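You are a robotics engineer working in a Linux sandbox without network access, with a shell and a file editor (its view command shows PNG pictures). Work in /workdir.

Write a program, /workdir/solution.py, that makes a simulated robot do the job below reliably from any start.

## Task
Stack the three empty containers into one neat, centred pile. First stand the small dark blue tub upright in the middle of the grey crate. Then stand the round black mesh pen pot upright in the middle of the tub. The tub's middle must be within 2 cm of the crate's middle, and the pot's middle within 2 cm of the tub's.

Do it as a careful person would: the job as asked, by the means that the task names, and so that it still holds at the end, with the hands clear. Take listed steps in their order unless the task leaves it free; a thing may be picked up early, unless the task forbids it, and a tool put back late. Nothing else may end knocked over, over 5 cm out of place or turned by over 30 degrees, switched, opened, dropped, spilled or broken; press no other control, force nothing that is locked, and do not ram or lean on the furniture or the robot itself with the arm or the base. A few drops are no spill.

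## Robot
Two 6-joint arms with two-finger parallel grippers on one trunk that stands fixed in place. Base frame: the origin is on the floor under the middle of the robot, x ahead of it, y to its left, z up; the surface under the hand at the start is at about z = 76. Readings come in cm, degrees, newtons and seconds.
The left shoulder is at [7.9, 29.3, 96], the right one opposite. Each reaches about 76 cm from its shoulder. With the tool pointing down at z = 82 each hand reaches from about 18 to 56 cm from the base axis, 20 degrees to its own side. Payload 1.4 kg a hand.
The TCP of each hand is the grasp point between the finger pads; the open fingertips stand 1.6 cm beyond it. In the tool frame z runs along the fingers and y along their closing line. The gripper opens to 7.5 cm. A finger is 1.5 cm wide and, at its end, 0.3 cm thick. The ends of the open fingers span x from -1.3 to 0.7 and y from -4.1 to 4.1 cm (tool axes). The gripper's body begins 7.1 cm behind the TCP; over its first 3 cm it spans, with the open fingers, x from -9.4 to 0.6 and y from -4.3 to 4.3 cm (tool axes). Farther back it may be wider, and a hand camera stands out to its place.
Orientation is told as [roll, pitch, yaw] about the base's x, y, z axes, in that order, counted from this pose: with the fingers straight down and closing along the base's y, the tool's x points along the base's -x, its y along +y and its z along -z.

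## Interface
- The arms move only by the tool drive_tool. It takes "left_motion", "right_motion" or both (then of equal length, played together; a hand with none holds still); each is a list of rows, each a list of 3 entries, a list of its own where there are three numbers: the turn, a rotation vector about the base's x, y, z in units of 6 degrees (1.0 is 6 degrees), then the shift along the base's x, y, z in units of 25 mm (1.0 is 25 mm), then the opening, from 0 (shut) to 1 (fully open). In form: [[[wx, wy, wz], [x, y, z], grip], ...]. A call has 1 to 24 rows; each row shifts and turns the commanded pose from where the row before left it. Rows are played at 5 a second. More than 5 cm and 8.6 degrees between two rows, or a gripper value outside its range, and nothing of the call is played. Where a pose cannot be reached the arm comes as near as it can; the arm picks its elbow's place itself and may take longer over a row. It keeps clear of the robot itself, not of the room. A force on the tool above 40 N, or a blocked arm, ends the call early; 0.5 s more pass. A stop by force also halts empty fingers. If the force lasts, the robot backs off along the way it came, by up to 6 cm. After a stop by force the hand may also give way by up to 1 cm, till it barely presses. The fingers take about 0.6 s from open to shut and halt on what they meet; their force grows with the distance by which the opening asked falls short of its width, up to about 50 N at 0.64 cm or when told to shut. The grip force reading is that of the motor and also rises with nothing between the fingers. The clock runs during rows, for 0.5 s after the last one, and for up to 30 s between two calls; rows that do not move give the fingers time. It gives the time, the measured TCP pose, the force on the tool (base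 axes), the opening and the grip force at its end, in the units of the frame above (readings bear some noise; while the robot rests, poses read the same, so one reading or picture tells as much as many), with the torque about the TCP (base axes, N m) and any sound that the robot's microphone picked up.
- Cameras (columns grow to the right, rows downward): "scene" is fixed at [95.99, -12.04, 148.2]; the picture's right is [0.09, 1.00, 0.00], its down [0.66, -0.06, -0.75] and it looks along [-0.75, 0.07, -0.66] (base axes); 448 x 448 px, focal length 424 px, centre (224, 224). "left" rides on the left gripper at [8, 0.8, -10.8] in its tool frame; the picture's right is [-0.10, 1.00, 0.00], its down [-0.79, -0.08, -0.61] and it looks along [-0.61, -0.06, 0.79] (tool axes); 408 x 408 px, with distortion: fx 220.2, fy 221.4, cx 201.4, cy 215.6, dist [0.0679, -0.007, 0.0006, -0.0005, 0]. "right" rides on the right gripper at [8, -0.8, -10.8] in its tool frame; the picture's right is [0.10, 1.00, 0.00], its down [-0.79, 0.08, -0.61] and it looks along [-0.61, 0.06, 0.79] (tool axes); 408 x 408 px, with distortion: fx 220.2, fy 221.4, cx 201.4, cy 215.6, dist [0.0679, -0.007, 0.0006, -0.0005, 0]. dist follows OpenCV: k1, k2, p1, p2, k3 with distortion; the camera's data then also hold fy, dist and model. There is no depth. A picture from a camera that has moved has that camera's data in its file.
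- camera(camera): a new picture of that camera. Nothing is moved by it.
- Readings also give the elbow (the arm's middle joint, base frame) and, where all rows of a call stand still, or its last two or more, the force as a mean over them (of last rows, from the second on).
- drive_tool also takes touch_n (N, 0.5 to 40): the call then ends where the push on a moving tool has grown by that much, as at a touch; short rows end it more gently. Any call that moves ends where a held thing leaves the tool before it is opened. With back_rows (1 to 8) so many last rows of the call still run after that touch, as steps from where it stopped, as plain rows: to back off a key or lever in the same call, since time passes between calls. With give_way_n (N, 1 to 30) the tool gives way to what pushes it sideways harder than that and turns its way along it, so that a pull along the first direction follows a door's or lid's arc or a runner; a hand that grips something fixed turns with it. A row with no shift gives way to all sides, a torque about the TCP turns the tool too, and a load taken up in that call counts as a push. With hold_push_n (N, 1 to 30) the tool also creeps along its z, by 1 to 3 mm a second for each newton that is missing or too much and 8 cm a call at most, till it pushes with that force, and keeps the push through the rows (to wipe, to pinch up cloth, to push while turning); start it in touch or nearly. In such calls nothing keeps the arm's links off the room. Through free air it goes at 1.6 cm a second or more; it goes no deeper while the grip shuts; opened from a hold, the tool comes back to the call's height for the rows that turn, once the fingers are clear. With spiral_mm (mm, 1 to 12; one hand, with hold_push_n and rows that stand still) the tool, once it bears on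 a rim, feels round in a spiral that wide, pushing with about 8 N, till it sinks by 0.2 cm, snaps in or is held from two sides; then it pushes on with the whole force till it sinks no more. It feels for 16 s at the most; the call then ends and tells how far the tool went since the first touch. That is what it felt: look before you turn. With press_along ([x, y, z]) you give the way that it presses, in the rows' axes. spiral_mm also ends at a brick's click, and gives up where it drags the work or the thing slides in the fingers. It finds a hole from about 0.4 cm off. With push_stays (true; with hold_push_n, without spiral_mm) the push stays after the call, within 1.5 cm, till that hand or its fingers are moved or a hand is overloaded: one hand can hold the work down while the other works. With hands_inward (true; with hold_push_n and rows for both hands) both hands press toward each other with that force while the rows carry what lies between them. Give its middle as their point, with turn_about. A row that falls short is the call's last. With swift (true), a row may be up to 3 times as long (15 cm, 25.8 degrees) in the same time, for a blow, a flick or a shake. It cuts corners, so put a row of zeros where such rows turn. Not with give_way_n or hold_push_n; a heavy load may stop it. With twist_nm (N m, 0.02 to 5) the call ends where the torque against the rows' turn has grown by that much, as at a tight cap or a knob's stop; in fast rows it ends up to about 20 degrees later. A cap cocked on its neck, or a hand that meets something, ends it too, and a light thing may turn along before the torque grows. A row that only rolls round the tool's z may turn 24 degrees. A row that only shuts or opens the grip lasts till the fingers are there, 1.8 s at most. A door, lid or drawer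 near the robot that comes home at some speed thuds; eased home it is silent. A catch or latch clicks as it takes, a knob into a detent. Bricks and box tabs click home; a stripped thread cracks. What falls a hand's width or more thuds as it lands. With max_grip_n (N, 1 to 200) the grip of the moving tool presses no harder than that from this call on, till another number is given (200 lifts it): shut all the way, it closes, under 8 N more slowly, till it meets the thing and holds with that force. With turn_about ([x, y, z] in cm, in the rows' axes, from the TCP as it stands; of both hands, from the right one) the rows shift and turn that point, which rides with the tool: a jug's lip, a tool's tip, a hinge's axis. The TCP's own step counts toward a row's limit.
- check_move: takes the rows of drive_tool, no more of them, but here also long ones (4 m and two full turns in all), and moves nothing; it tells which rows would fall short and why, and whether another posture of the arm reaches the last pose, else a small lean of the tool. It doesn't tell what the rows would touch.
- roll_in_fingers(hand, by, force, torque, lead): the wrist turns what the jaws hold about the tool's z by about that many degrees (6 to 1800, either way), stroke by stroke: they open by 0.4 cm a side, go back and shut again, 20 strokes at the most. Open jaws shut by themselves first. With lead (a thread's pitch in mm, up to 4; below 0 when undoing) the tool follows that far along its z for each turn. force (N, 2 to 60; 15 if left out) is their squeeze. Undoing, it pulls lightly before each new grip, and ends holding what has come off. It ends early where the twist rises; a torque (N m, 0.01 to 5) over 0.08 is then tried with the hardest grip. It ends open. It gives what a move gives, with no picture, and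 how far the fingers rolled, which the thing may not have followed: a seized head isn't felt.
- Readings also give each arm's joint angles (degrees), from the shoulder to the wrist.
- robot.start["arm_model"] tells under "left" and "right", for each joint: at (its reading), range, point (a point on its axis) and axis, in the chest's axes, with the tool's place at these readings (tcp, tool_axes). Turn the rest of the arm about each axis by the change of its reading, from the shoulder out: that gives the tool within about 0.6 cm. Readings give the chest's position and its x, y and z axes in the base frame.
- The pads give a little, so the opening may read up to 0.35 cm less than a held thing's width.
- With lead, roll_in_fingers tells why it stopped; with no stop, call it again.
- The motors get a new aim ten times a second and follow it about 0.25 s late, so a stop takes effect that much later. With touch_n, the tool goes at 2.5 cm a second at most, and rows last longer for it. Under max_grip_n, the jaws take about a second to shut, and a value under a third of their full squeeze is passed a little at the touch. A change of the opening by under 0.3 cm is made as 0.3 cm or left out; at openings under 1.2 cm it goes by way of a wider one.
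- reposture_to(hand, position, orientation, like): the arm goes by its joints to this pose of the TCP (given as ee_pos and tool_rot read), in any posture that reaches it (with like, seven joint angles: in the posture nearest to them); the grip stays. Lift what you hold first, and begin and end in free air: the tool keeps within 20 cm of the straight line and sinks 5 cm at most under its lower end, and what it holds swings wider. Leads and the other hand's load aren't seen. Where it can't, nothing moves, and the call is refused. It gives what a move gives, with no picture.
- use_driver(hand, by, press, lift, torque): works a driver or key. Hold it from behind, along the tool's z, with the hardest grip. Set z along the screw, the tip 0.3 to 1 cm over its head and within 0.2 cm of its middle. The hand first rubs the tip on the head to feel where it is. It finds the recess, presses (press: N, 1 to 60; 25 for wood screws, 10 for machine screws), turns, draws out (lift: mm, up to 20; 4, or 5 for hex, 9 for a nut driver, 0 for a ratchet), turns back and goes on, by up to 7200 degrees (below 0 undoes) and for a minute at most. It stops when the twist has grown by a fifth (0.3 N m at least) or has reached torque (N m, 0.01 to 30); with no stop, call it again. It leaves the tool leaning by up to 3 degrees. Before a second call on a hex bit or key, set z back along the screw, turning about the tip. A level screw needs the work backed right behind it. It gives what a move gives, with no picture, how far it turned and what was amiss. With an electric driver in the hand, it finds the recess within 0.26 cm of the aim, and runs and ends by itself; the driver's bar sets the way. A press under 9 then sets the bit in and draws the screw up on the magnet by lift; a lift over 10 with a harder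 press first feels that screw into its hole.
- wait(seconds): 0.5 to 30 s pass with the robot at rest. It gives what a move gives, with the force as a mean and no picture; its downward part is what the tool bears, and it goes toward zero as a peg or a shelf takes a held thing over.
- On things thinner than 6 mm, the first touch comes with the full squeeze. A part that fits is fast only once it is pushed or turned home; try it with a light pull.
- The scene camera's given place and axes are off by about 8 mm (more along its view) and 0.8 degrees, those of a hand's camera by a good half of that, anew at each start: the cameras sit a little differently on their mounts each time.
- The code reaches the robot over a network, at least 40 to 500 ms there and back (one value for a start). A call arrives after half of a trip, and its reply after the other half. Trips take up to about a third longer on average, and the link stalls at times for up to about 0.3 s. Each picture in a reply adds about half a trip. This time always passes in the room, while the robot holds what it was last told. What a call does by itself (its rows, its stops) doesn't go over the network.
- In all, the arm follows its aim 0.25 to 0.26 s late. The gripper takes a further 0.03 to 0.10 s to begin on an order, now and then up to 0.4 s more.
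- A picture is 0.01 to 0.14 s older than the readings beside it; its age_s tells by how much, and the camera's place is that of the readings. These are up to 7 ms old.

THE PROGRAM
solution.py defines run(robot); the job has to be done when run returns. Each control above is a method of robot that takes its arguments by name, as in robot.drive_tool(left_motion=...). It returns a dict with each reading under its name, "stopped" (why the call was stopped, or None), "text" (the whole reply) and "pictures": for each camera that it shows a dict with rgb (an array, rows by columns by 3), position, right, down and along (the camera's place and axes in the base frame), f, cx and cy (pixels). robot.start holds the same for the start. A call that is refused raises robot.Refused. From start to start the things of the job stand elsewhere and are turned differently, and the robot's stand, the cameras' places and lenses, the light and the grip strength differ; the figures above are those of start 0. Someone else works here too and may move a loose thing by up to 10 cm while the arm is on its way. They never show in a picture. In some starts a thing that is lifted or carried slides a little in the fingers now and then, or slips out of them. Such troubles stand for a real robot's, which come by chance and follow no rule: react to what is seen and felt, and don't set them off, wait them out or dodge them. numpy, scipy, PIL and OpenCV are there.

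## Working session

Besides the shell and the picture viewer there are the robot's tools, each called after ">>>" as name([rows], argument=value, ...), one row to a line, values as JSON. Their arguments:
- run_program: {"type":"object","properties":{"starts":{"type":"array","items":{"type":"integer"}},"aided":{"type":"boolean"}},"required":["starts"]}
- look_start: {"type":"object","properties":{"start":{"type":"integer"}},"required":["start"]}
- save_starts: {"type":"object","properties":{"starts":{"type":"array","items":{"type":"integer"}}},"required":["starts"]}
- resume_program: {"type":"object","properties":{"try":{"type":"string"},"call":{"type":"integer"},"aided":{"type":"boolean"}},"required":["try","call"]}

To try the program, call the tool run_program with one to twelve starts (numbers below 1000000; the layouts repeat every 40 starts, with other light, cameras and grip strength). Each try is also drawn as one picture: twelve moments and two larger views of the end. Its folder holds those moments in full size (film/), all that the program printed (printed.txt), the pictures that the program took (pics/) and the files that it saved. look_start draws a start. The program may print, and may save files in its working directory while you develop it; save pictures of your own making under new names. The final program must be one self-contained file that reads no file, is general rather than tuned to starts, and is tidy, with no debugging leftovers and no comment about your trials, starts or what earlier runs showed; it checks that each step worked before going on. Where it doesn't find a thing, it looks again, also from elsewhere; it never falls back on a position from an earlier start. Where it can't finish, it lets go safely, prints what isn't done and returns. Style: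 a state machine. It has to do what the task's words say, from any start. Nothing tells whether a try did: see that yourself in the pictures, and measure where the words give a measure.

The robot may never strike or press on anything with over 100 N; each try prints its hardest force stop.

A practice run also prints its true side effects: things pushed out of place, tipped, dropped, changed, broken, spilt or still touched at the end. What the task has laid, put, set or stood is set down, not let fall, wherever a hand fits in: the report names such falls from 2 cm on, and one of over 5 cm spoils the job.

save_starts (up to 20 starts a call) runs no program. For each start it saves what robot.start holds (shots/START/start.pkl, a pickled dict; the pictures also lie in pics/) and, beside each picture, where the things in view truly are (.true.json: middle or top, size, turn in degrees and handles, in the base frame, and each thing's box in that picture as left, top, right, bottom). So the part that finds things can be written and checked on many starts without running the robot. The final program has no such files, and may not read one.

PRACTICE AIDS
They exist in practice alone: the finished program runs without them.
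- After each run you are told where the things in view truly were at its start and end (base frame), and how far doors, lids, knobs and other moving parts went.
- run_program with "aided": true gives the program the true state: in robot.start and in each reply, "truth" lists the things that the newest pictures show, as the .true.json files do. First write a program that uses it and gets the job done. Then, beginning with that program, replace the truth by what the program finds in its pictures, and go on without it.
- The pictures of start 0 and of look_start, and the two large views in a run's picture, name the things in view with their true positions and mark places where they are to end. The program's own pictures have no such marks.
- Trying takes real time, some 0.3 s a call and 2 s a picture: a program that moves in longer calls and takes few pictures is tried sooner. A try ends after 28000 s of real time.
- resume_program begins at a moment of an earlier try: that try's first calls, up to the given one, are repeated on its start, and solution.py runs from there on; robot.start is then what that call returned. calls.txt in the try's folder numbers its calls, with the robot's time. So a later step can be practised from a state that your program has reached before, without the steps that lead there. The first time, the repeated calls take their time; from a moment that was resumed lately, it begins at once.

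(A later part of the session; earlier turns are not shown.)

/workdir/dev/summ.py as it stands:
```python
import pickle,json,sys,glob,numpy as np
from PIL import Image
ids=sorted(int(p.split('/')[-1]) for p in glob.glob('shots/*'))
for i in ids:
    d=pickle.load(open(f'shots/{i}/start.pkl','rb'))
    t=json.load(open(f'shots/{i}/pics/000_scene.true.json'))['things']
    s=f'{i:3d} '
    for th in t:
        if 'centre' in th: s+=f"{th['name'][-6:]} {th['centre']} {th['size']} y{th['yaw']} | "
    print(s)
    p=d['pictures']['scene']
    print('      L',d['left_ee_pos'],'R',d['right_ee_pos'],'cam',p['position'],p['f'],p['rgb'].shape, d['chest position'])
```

```bash
cd /workdir; sed -i "s/if 'centre' in th: s/if 'centre' in th and 'size' in th and 'pack' != th['name'][-4:]: s/" dev/summ.py; python3 dev/summ.py | tail -7; cat shots/37/pics/000_scene.true.json; cat > dev/mont.py <<'E'
import sys,numpy as np
from PIL import Image, ImageDraw
def mont(files,out,cols=4,size=448,labels=None):
    rows=(len(files)+cols-1)//cols
    M=Image.new('RGB',(cols*size,rows*size))
    for k,f in enumerate(files):
        im=(Image.open(f) if isinstance(f,str) else Image.fromarray(f)).convert('RGB').resize((size,size),Image.LANCZOS)
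        ImageDraw.Draw(im).text((3,3),labels[k] if labels else (f[-28:] if isinstance(f,str) else str(k)),fill=(255,255,0))
        M.paste(im,((k%cols)*size,(k//cols)*size))
    M.save(out)
if __name__=='__main__':
    mont(sys.argv[4:],sys.argv[1],int(sys.argv[2]),int(sys.argv[3]))
E
python3 dev/mont.py pics/m0.png 4 448 $(for i in 1 2 3 5 9 12 14 16 19 22 27 30; do echo shots/$i/pics/000_scene.png; done)
```

```text
      L [29.47, 56.04, 95.13] R [26.74, -4.87, 94.97] cam [175.01   5.64 193.37] 615.4 (448, 448, 3) [0.01, -0.0, 95.99]
 37 ic tub [39.0, 39.0, 80.5] [21.5, 12.7, 9.1] y0.0 | en pot [33.0, -22.0, 80.9] [8.0, 8.0, 9.8] y-90.0 | g card [45.0, -31.0, 76.0] [12.7, 7.6, 0.0] y-86.0 |  stamp [39.0, -50.0, 79.9] [6.2, 3.2, 7.8] y-80.0 | nk pad [57.0, -49.0, 76.8] [11.0, 14.4, 1.6] y-95.0 |  crate [42.0, 8.0, 84.5] [40.0, 30.0, 17.0] y-90.0 | 
      L [18.18, 52.77, 99.61] R [30.67, -29.99, 99.67] cam [134.03  50.05 160.03] 571.5 (448, 448, 3) [-0.01, 0.01, 96.02]
 38 ic tub [44.0, 39.0, 80.5] [21.5, 12.7, 9.1] y0.0 | en pot [38.0, -22.0, 80.9] [8.0, 8.0, 9.8] y-90.0 |  crate [47.0, 8.0, 84.5] [40.0, 30.0, 17.0] y-90.0 | g card [50.0, -31.0, 76.0] [12.7, 7.6, 0.0] y-86.0 | 
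      L [30.0, 34.56, 99.87] R [27.18, -0.86, 95.01] cam [108.86  30.09 141.46] 472.4 (448, 448, 3) [0.03, -0.02, 95.99]
 39 ic tub [44.0, 34.0, 80.5] [21.5, 12.7, 9.1] y0.0 | en pot [38.0, -27.0, 80.9] [8.0, 8.0, 9.8] y-90.0 |  crate [47.0, 3.0, 84.5] [40.0, 30.0, 17.0] y-90.0 | g card [50.0, -36.0, 76.0] [12.7, 7.6, 0.0] y-86.0 | 
      L [21.66, 50.78, 97.58] R [26.93, -3.71, 94.99] cam [141.61  24.28 163.94] 576.4 (448, 448, 3) [0.02, -0.0, 96.01]
{"time_s": 0.0, "things": [{"name": "small plastic tub", "centre": [39.0, 39.0, 80.5], "size": [21.5, 12.7, 9.1], "yaw": 0.0, "tilt": 0, "foot_top_z": [76.0, 85.1], "box": [280, 256, 357, 357]}, {"name": "crate", "top": [42.0, 8.0, 77.2], "size": [36.2, 26.2], "yaw": -90.0}, {"name": "pen pot", "centre": [33.0, -22.0, 80.9], "size": [8.0, 8.0, 9.8], "yaw": -90.0, "tilt": 0, "foot_top_z": [76.0, 85.8], "box": [61, 214, 98, 253]}, {"name": "small plastic tub", "top": [39.0, 39.0, 76.3], "size": [18.8, 10.0], "yaw": 0.0}, {"name": "packing card", "centre": [45.0, -31.0, 76.0], "size": [12.7, 7.6, 0.0], "yaw": -86.0, "tilt": 0, "foot_top_z": [76.0, 76.0], "box": [0, 263, 56, 289]}, {"name": "rubber stamp", "centre": [39.0, -50.0, 79.9], "size": [6.2, 3.2, 7.8], "yaw": -80.0, "tilt": 0, "foot_top_z": [76.0, 83.8], "handles": [[39.0, -50.0, 82.1]]}, {"name": "ink pad", "centre": [57.0, -49.0, 76.8], "size": [11.0, 14.4, 1.6], "yaw": -95.0, "tilt": 0, "foot_top_z": [76.0, 77.6]}, {"name": "filled-in packing slip", "centre": [62.5, -32.0, 76.2], "corners": [[67.0, -26.2, 76.0], [59.5, -25.2, 76.0], [58.0, -37.8, 76.0], [65.5, -38.8, 76.0]], "top_z": 76.3, "own_corners": [[59.5, -25.2, 76.0], [58.0, -37.8, 76.0], [65.5, -38.8, 76.0], [67.0, -26.2, 76.0]], "lies_open": 1.0, "box": [0, 316, 7, 325]}, {"name": "wet wipe pack", "centre":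 [28.4, 88.8, 78.5], "size": [19.2, 10.0, 5.0], "yaw": -40.0, "tilt": 0, "foot_top_z": [76.0, 81.0]}, {"name": "hand-out crate", "centre": [42.0, 8.0, 84.5], "size": [40.0, 30.0, 17.0], "yaw": -90.0, "tilt": 0, "foot_top_z": [76.0, 93.0], "handles": [[42.0, 27.5, 91.5], [42.0, -11.5, 91.5]], "box": [57, 193, 283, 363]}]}
```

View /workdir/pics/m0.png

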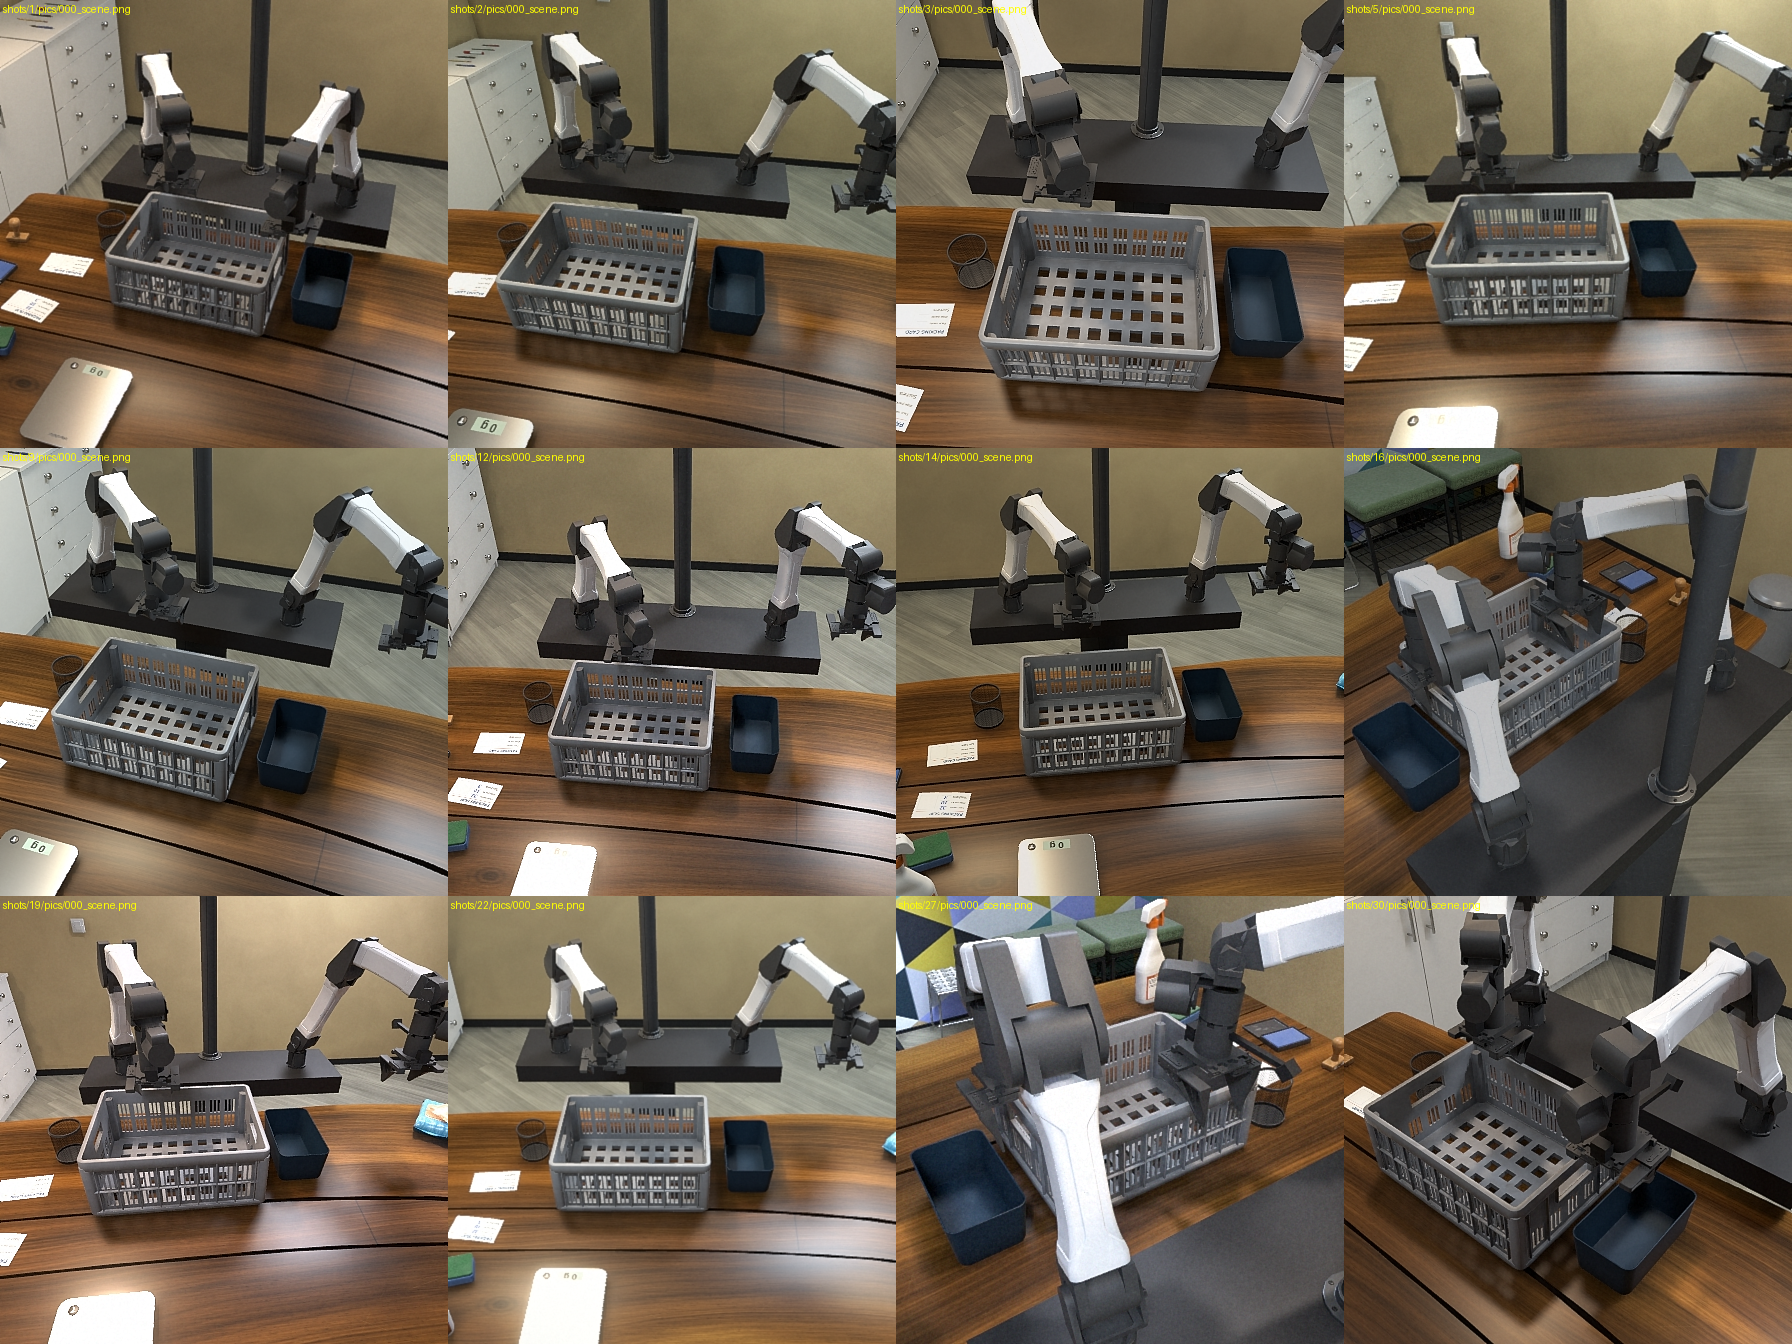

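```bash
cd /workdir; python3 dev/mont.py pics/m1.png 7 280 $(for i in 0 4 6 7 8 10 11 13 15 17 18 20 21 23 24 25 26 28 29 31 32 33 34 35 36 37 38 39; do echo shots/$i/pics/000_scene.png; done); python3 dev/mont.py pics/m2.png 4 408 $(for i in 1 2 10 16 27 37; do echo shots/$i/pics/000_left.png shots/$i/pics/000_right.png; done)
```

```text
(no output)
```

View /workdir/pics/m1.png

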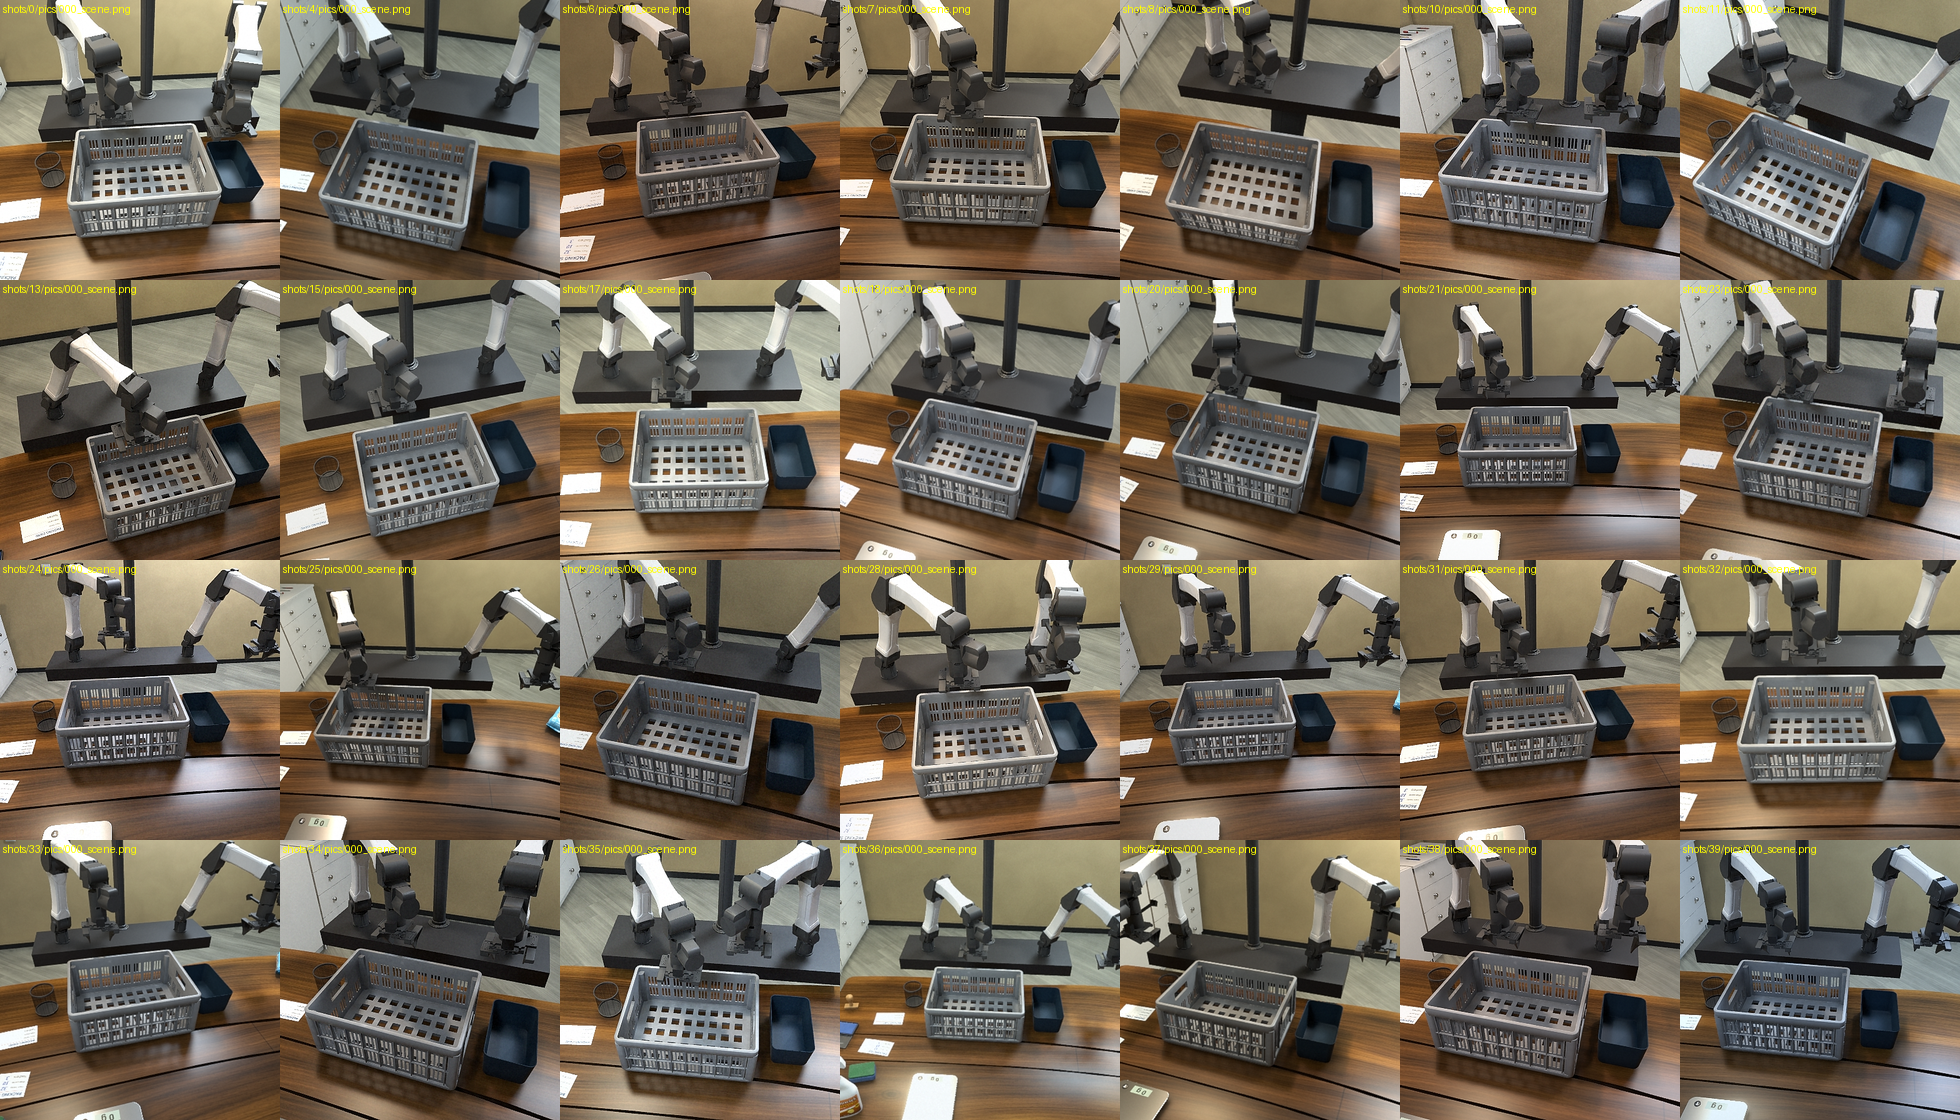

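View /workdir/pics/m2.png

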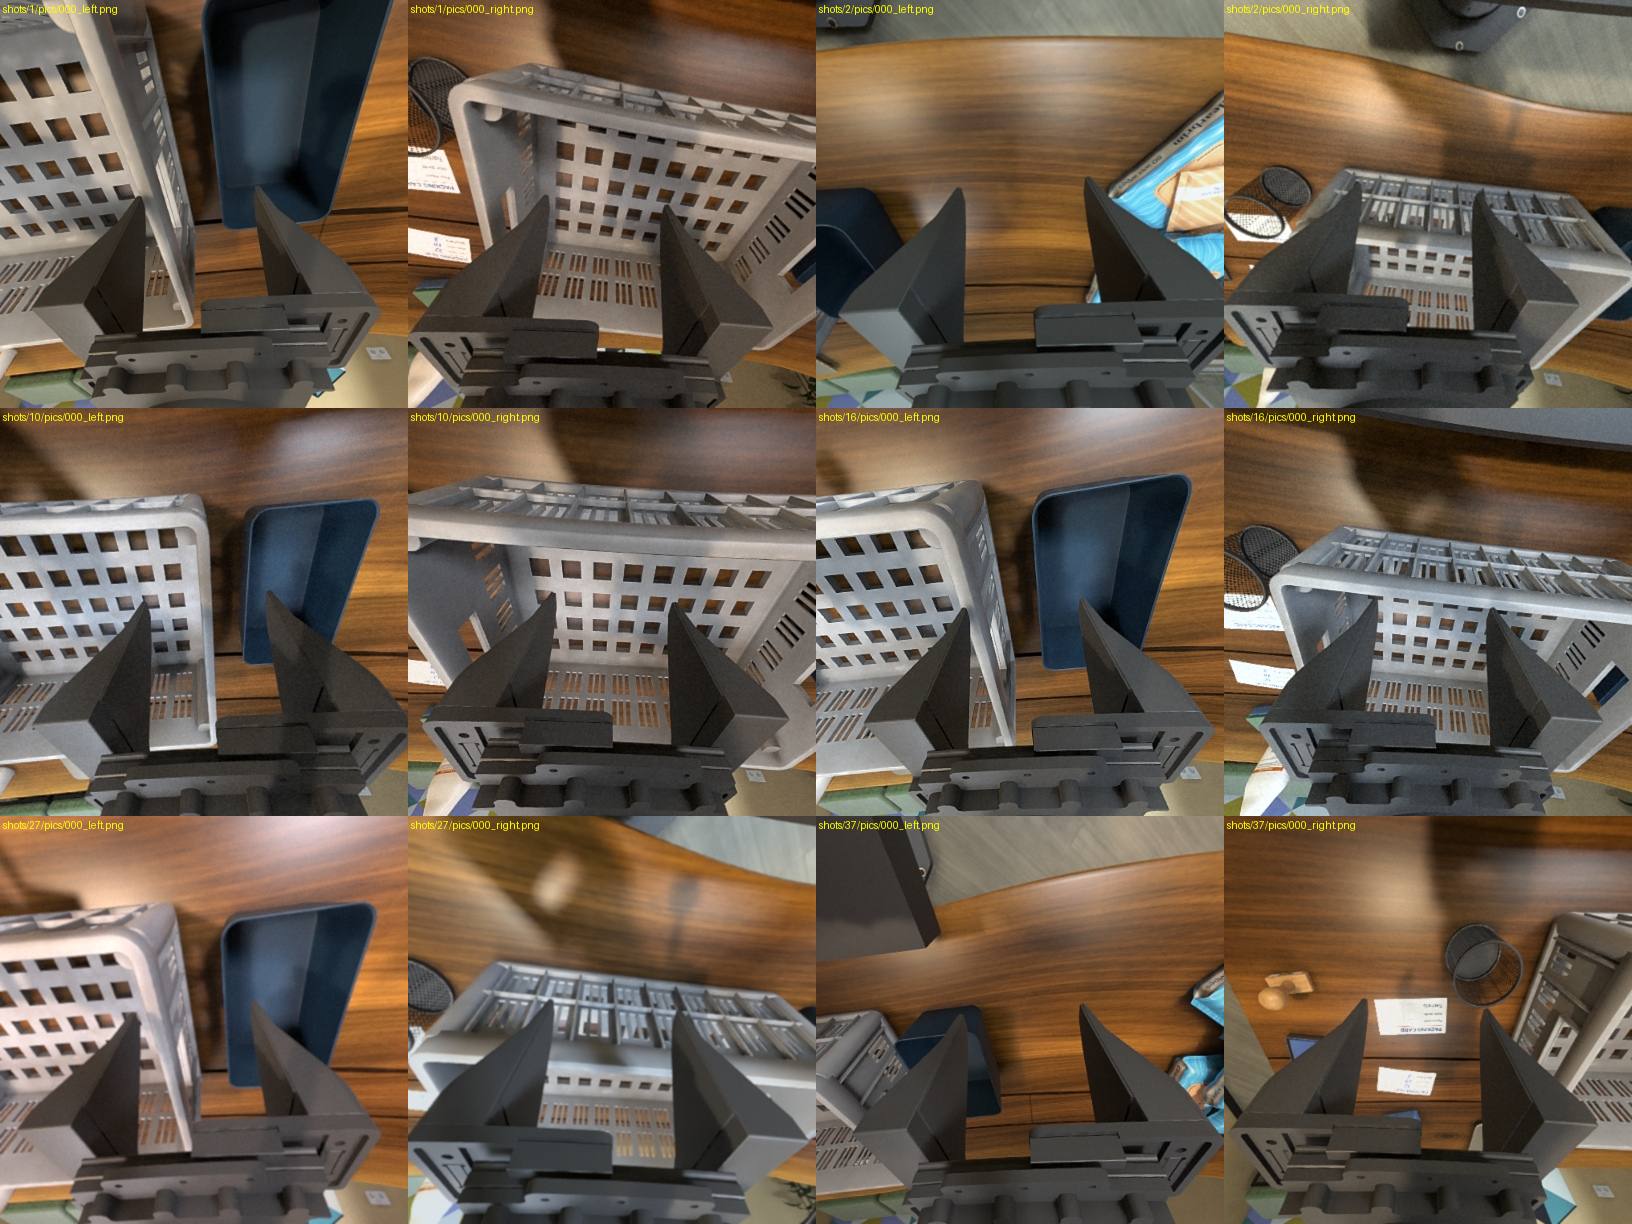

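```bash
cd /workdir; cat > solution.py <<'E'
import numpy as np, pickle
from scipy.spatial.transform import Rotation as Rot
R0=np.diag([-1.,1,-1])
LOG=[]
def rot(rpy): return Rot.from_euler('xyz',rpy,degrees=True).as_matrix()@R0
def rows(p0,Ra,p1,Rb,g,step=3.,ang=7.):
    w=Rot.from_matrix(Rb@Ra.T).as_rotvec(degrees=True); d=np.array(p1,float)-p0
    n=int(max(1,np.ceil(np.linalg.norm(d)/step),np.ceil(np.linalg.norm(w)/ang)))
    return [[list(w/n/6),list(d/n/2.5),g]]*n
def run(robot):
    s=robot.start
    cmd={h:(np.array(s[h+'_ee_pos']),rot(s[h+'_tool_rot'])) for h in('left','right')}
    def go(h,p,rpy,g=1.,**k):
        r=robot.drive_tool(**{h+'_motion':rows(*cmd[h],p,rot(rpy),g)},**k)
        cmd[h]=(np.array(p,float),rot(rpy))
        print('GO',h,p,rpy,'->',r[h+'_ee_pos'],r[h+'_tool_rot'],r[h+'_contact_force'],r[h+'_joint angles'],r['stopped'],list(r['pictures']),r['t'])
        LOG.append(r); return r
    r=go('left',[35,19,108],[0,0,0]); print(r['text']); print(r.keys())
    go('left',[35,19,108],[0,0,0]); go('left',[35,19,108],[0,0,0])
    go('right',[30,-25,110],[0,0,0])
    go('left',[38,12,105],[0,0,-90]); LOG.append(robot.camera(camera='scene')); print(LOG[-1]['text'])
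    go('left',[38,12,105],[0,0,-90],0.); LOG.append(robot.camera(camera='scene'))
    go('left',[38,12,105],[0,0,0],0.); LOG.append(robot.camera(camera='scene'))
    go('right',[36,-14,108],[0,-35,80],1.); LOG.append(robot.camera(camera='right'))
    go('right',[36,-10,112],[0,-50,80],1.); LOG.append(robot.camera(camera='right'))
    go('left',[38,12,105],[0,0,0],1.); LOG.append(robot.camera(camera='right'))
    go('left',[38,16,105],[0,0,80],1.); LOG.append(robot.camera(camera='right'))
    go('left',[38,16,105],[0,0,80],.3); LOG.append(robot.camera(camera='right'))
    go('left',[38,16,105],[0,0,80],0.); LOG.append(robot.camera(camera='right'))
    c=robot.check_move(left_motion=[[[0,0,0],[10,0,0],0]]); print(c)
    c=robot.check_move(left_motion=[[[0,0,0],[1,0,0],0]]); print(c)
    pickle.dump(LOG,open('log.pkl','wb'))
E
```

```text
(no output)
```

>>> run_program(starts=[0], aided=true)

```text
start 0: the program ran to its end; ended at 34 s after 24 calls; force stops 0; side effects: none; picture: runs/003_start0/film.png
truly, at the start (base frame, cm): small plastic tub middle [39.0, 24.0, 80.5], turned 0.0 degrees; crate top [42.0, -7.0, 77.2], turned -90.0 degrees; pen pot middle [33.0, -37.0, 80.9], turned -90.0 degrees; small plastic tub top [39.0, 24.0, 76.3], turned 0.0 degrees; hand-out crate middle [42.0, -7.0, 84.5], turned -90.0 degrees; packing card middle [45.0, -46.0, 76.0], turned -86.0 degrees
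truly, at the end (base frame, cm): small plastic tub middle [39.0, 24.0, 80.5], turned 0.0 degrees; crate top [42.0, -7.0, 77.2], turned -90.0 degrees; pen pot middle [33.0, -37.0, 80.9], turned -90.0 degrees; small plastic tub top [39.0, 24.0, 76.3], turned 0.0 degrees; hand-out crate middle [42.0, -7.0, 84.5], turned -90.0 degrees
, 0] -> [37.9, 11.71, 98.65] [0.2, 0.0, -0.2] [5.7, -2.5, 2.3] [26.8, 31.6, 0.0, 62.6, 85.9, 90.2, 26.7] None [] 23.7
GO left [38, 16, 105] [0, 0, 80] -> [37.83, 15.62, 98.76] [0.4, -0.4, 79.6] [5.9, -1.8, 2.5] [17.4, 15.7, 0.0, 84.9, 79.9, 90.4, 97.0] None [] 27.9
GO left [38, 16, 105] [0, 0, 80] -> [37.82, 15.63, 98.75] [0.5, -0.4, 79.8] [2.8, -1.2, 0.6] [17.3, 15.7, 0.0, 84.9, 79.9, 90.4, 97.2] None [] 30.0
GO left [38, 16, 105] [0, 0, 80] -> [37.83, 15.64, 98.74] [0.5, -0.4, 79.9] [3.0, -1.0, 1.0] [17.3, 15.7, 0.0, 84.9, 79.9, 90.4, 97.3] None [] 31.9
{'stopped': None, 'text': 'left hand would fall short: row 1 (row 1: joint 4 at its end (1 is at the shoulder); short by 17.2 cm and 0.0 degrees; no clear posture reaches the last pose from here; it does with the tool turned by [-5.0, -30.0, 0.0] degrees about the base axes)', 'left hand would fall short': 'row 1 (row 1: joint 4 at its end (1 is at the shoulder); short by 17.2 cm and 0.0 degrees; no clear posture reaches the last pose from here; it does with the tool turned by [-5.0, -30.0, 0.0] degrees about the base axes)', 'truth': [{'name': 'small plastic tub', 'centre': [39.0, 24.0, 80.5], 'size': [21.5, 12.7, 9.1], 'yaw': 0.0, 'tilt': 0, 'foot_top_z': [76.0, 85.1]}, {'name': 'crate', 'top': [42.0, -7.0, 77.2], 'size': [36.2, 26.2], 'yaw': -90.0}, {'name': 'pen pot', 'centre': [33.0, -37.0, 80.9], 'size': [8.0, 8.0, 9.8], 'yaw': -90.0, 'tilt': 0, 'foot_top_z': [76.0, 85.8]}, {'name': 'small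 plastic tub', 'top': [39.0, 24.0, 76.3], 'size': [18.8, 10.0], 'yaw': 0.0}, {'name': 'hand-out crate', 'centre': [42.0, -7.0, 84.5], 'size': [40.0, 30.0, 17.0], 'yaw': -90.0, 'tilt': 0, 'foot_top_z': [76.0, 93.0], 'handles': [[42.0, 12.5, 91.5], [42.0, -26.5, 91.5]]}], 'pictures': {}}
{'stopped': None, 'text': 'every row is in reach', 'every row is in reach': '', 'truth': [{'name': 'small plastic tub', 'centre': [39.0, 24.0, 80.5], 'size': [21.5, 12.7, 9.1], 'yaw': 0.0, 'tilt': 0, 'foot_top_z': [76.0, 85.1]}, {'name': 'crate', 'top': [42.0, -7.0, 77.2], 'size': [36.2, 26.2], 'yaw': -90.0}, {'name': 'pen pot', 'centre': [33.0, -37.0, 80.9], 'size': [8.0, 8.0, 9.8], 'yaw': -90.0, 'tilt': 0, 'foot_top_z': [76.0, 85.8]}, {'name': 'small plastic tub', 'top': [39.0, 24.0, 76.3], 'size': [18.8, 10.0], 'yaw': 0.0}, {'name': 'hand-out crate', 'centre': [42.0, -7.0, 84.5], 'size': [40.0, 30.0, 17.0], 'yaw': -90.0, 'tilt': 0, 'foot_top_z': [76.0, 93.0], 'handles': [[42.0, 12.5, 91.5], [42.0, -26.5, 91.5]]}], 'pictures': {}}
```

```bash
cd /workdir; ls runs/003_start0 runs/003_start0/*/; cut -c1-330 runs/003_start0/printed.txt | head -60; cat runs/003_start0/calls.txt | cut -c1-150
```

```text
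runs/003_start0:
calls.txt
film
film.png
log.pkl
pics
printed.txt
solution.py

runs/003_start0/film/:
00_0s.png
01_5s.png
02_5s.png
03_9s.png
04_11s.png
05_15s.png
06_15s.png
07_21s.png
08_28s.png
09_33s.png
10_33s.png
11_34s.png

runs/003_start0/pics/:
000_left.json
000_left.png
000_right.json
000_right.png
000_scene.json
000_scene.png
007_scene.json
007_scene.png
009_scene.json
009_scene.png
011_scene.json
011_scene.png
013_right.json
013_right.png
016_right.json
016_right.png
018_right.json
018_right.png
021_right.json
021_right.png
023_right.json
023_right.png
025_right.json
025_right.png
GO left [35, 19, 108] [0, 0, 0] -> [34.98, 18.96, 102.15] [0.1, -0.6, 0.0] [-6.9, 1.6, -4.8] [18.4, 18.1, 0.0, 73.9, 87.4, 90.3, 18.4] None [] 1.4
t: 1.4
left_ee_pos: [34.98, 18.96, 102.15]
left_tool_rot: [0.1, -0.6, 0.0]
left_contact_force: [-6.9, 1.6, -4.8]
left_torque: [0.0, -0.02, 0.08]
left_width: 7.49
left_gripper_force: 0.0
left_joint angles: [18.4, 18.1, 0.0, 73.9, 87.4, 90.3, 18.4]
left_elbow: [15.7, 26.82, 121.09]
left hand out of reach, approached as far as the arm can: row 3 (row 3: joint 4 at its end (1 is at the shoulder); short by 0.8 cm and 0.0 degrees)
right_ee_pos: [29.78, -15.03, 97.09]
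right_tool_rot: [0.3, 0.1, -0.2]
right_contact_force: [0.2, -0.1, 0.7]
right_torque: [-0.02, 0.0, 0.0]
right_width: 7.49
right_gripper_force: 0.1
right_joint angles: [27.8, 10.2, 0.0, 95.5, 74.2, 89.7, 28.0]
right_elbow: [11.92, -26.9, 122.0]
left joints allow a turn about the tool's z of: [140.0, -100.0]
chest position: [0.0, 0.0, 95.99]
chest axes: [[1.0, 0.0, 0.0], [0.0, 1.0, 0.0], [0.0, 0.0, 1.0]]
dict_keys(['stopped', 'text', 't', 'left_ee_pos', 'left_tool_rot', 'left_contact_force', 'left_torque', 'left_width', 'left_gripper_force', 'left_joint angles', 'left_elbow', 'left hand out of reach, approached as far as the arm can', 'right_ee_pos', 'right_tool_rot', 'right_contact_force', 'right_torque', 'right_width', 'right_
GO left [35, 19, 108] [0, 0, 0] -> [34.99, 18.95, 102.14] [0.1, -0.6, 0.0] [-3.1, 0.5, -2.5] [18.4, 18.1, 0.0, 73.9, 87.4, 90.3, 18.5] None [] 2.5
GO left [35, 19, 108] [0, 0, 0] -> [35.0, 18.95, 102.15] [0.1, -0.6, 0.0] [-4.0, -0.1, -2.7] [18.4, 18.1, 0.0, 73.9, 87.4, 90.3, 18.5] None [] 3.5
GO right [30, -25, 110] [0, 0, 0] -> [29.63, -20.1, 102.89] [0.0, 0.9, -0.2] [-1.2, 0.1, -1.5] [19.3, 7.2, 0.0, 85.9, 87.7, 89.7, 19.5] None [] 5.3
GO left [38, 12, 105] [0, 0, -90] -> [37.87, 11.96, 99.43] [0.3, -0.4, -89.6] [2.9, 0.1, 2.1] [35.1, 26.8, 0.0, 68.0, 84.8, 89.8, -54.5] None [] 8.8
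taken
GO left [38, 12, 105] [0, 0, -90] -> [37.94, 11.89, 99.26] [0.3, -0.5, -89.7] [-3.1, 2.5, -2.2] [35.0, 26.8, 0.0, 68.3, 84.3, 89.8, -54.6] None [] 10.9
GO left [38, 12, 105] [0, 0, 0] -> [37.81, 11.73, 98.66] [0.2, 0.4, -0.3] [-0.9, 0.9, -2.8] [26.8, 31.7, 0.0, 62.4, 86.3, 90.0, 26.6] None [] 15.1
GO right [36, -14, 108] [0, -35, 80] -> [35.82, -9.16, 101.94] [-0.1, -35.3, 79.6] [3.2, 1.8, 2.7] [27.5, 5.0, 0.0, 93.0, 58.5, 62.9, -46.4] None [] 19.3
GO right [36, -10, 112] [0, -50, 80] -> [35.99, -5.03, 105.5] [0.4, -49.8, 79.7] [5.5, 1.4, 4.0] [28.3, 1.8, 0.0, 94.7, 47.4, 53.0, -39.2] None [] 21.4
GO left [38, 12, 105] [0, 0, 0] -> [37.9, 11.71, 98.65] [0.2, 0.0, -0.2] [5.7, -2.5, 2.3] [26.8, 31.6, 0.0, 62.6, 85.9, 90.2, 26.7] None [] 23.7
GO left [38, 16, 105] [0, 0, 80] -> [37.83, 15.62, 98.76] [0.4, -0.4, 79.6] [5.9, -1.8, 2.5] [17.4, 15.7, 0.0, 84.9, 79.9, 90.4, 97.0] None [] 27.9
GO left [38, 16, 105] [0, 0, 80] -> [37.82, 15.63, 98.75] [0.5, -0.4, 79.8] [2.8, -1.2, 0.6] [17.3, 15.7, 0.0, 84.9, 79.9, 90.4, 97.2] None [] 30.0
GO left [38, 16, 105] [0, 0, 80] -> [37.83, 15.64, 98.74] [0.5, -0.4, 79.9] [3.0, -1.0, 1.0] [17.3, 15.7, 0.0, 84.9, 79.9, 90.4, 97.3] None [] 31.9
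{'stopped': None, 'text': 'left hand would fall short: row 1 (row 1: joint 4 at its end (1 is at the shoulder); short by 17.2 cm and 0.0 degrees; no clear posture reaches the last pose from here; it does with the tool turned by [-5.0, -30.0, 0.0] degrees about the base axes)', 'left hand would fall short': 'row 1 (row 1: joint 4
{'stopped': None, 'text': 'every row is in reach', 'every row is in reach': '', 'truth': [{'name': 'small plastic tub', 'centre': [39.0, 24.0, 80.5], 'size': [21.5, 12.7, 9.1], 'yaw': 0.0, 'tilt': 0, 'foot_top_z': [76.0, 85.1]}, {'name': 'crate', 'top': [42.0, -7.0, 77.2], 'size': [36.2, 26.2], 'yaw': -90.0}, {'name': 'pen pot',
1 1.4 s drive_tool
2 2.5 s drive_tool
3 3.5 s drive_tool
4 5.3 s drive_tool
5 8.8 s drive_tool
6 9.2 s camera
7 10.9 s drive_tool
8 11.3 s camera
9 15.1 s drive_tool
10 15.5 s camera
11 19.3 s drive_tool
12 19.7 s camera
13 21.4 s drive_tool
14 22.0 s camera
15 23.7 s drive_tool
16 24.3 s camera
17 27.9 s drive_tool
18 28.3 s camera
19 30.0 s drive_tool
20 30.4 s camera
21 31.9 s drive_tool
22 32.3 s camera
23 33.0 s check_move
24 33.4 s check_move
```

View /workdir/runs/003_start0/film.png

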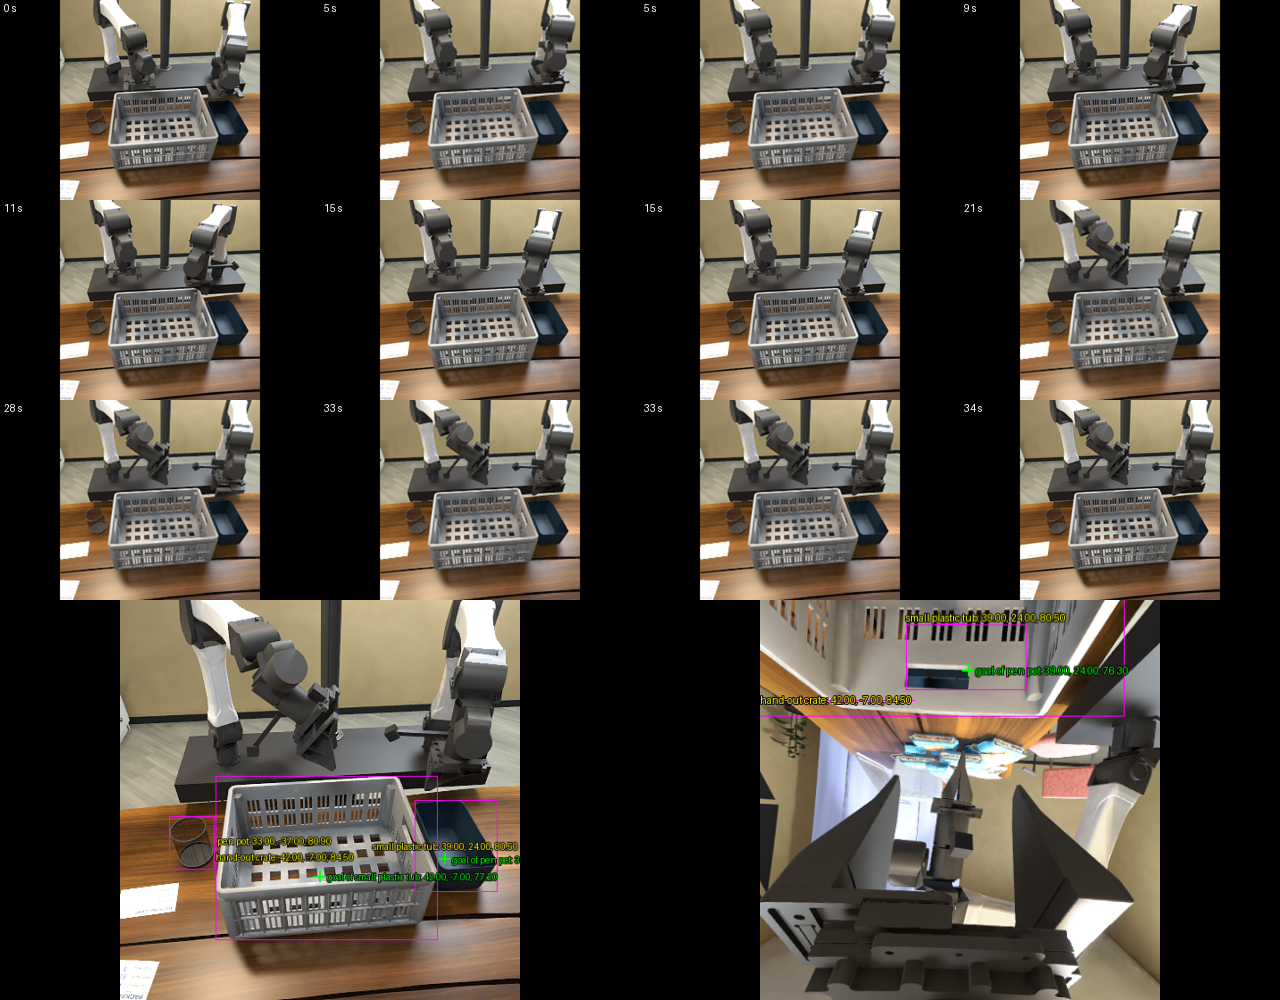

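```bash
cd /workdir; python3 - <<'E'
import sys; sys.path.insert(0,'dev')
from mont import mont
from PIL import Image
import numpy as np
d='runs/003_start0/'
a=[np.array(Image.open(d+'pics/007_scene.png').crop((250,30,448,228))),np.array(Image.open(d+'pics/009_scene.png').crop((250,30,448,228))),np.array(Image.open(d+'film/11_34s.png').crop((100,30,298,228))),d+'pics/016_right.png',d+'pics/018_right.png',d+'pics/021_right.png']
print(Image.open(d+'film/11_34s.png').size)
mont(a,'pics/m3.png',3,600)
E
```

```text
(640, 400)
```

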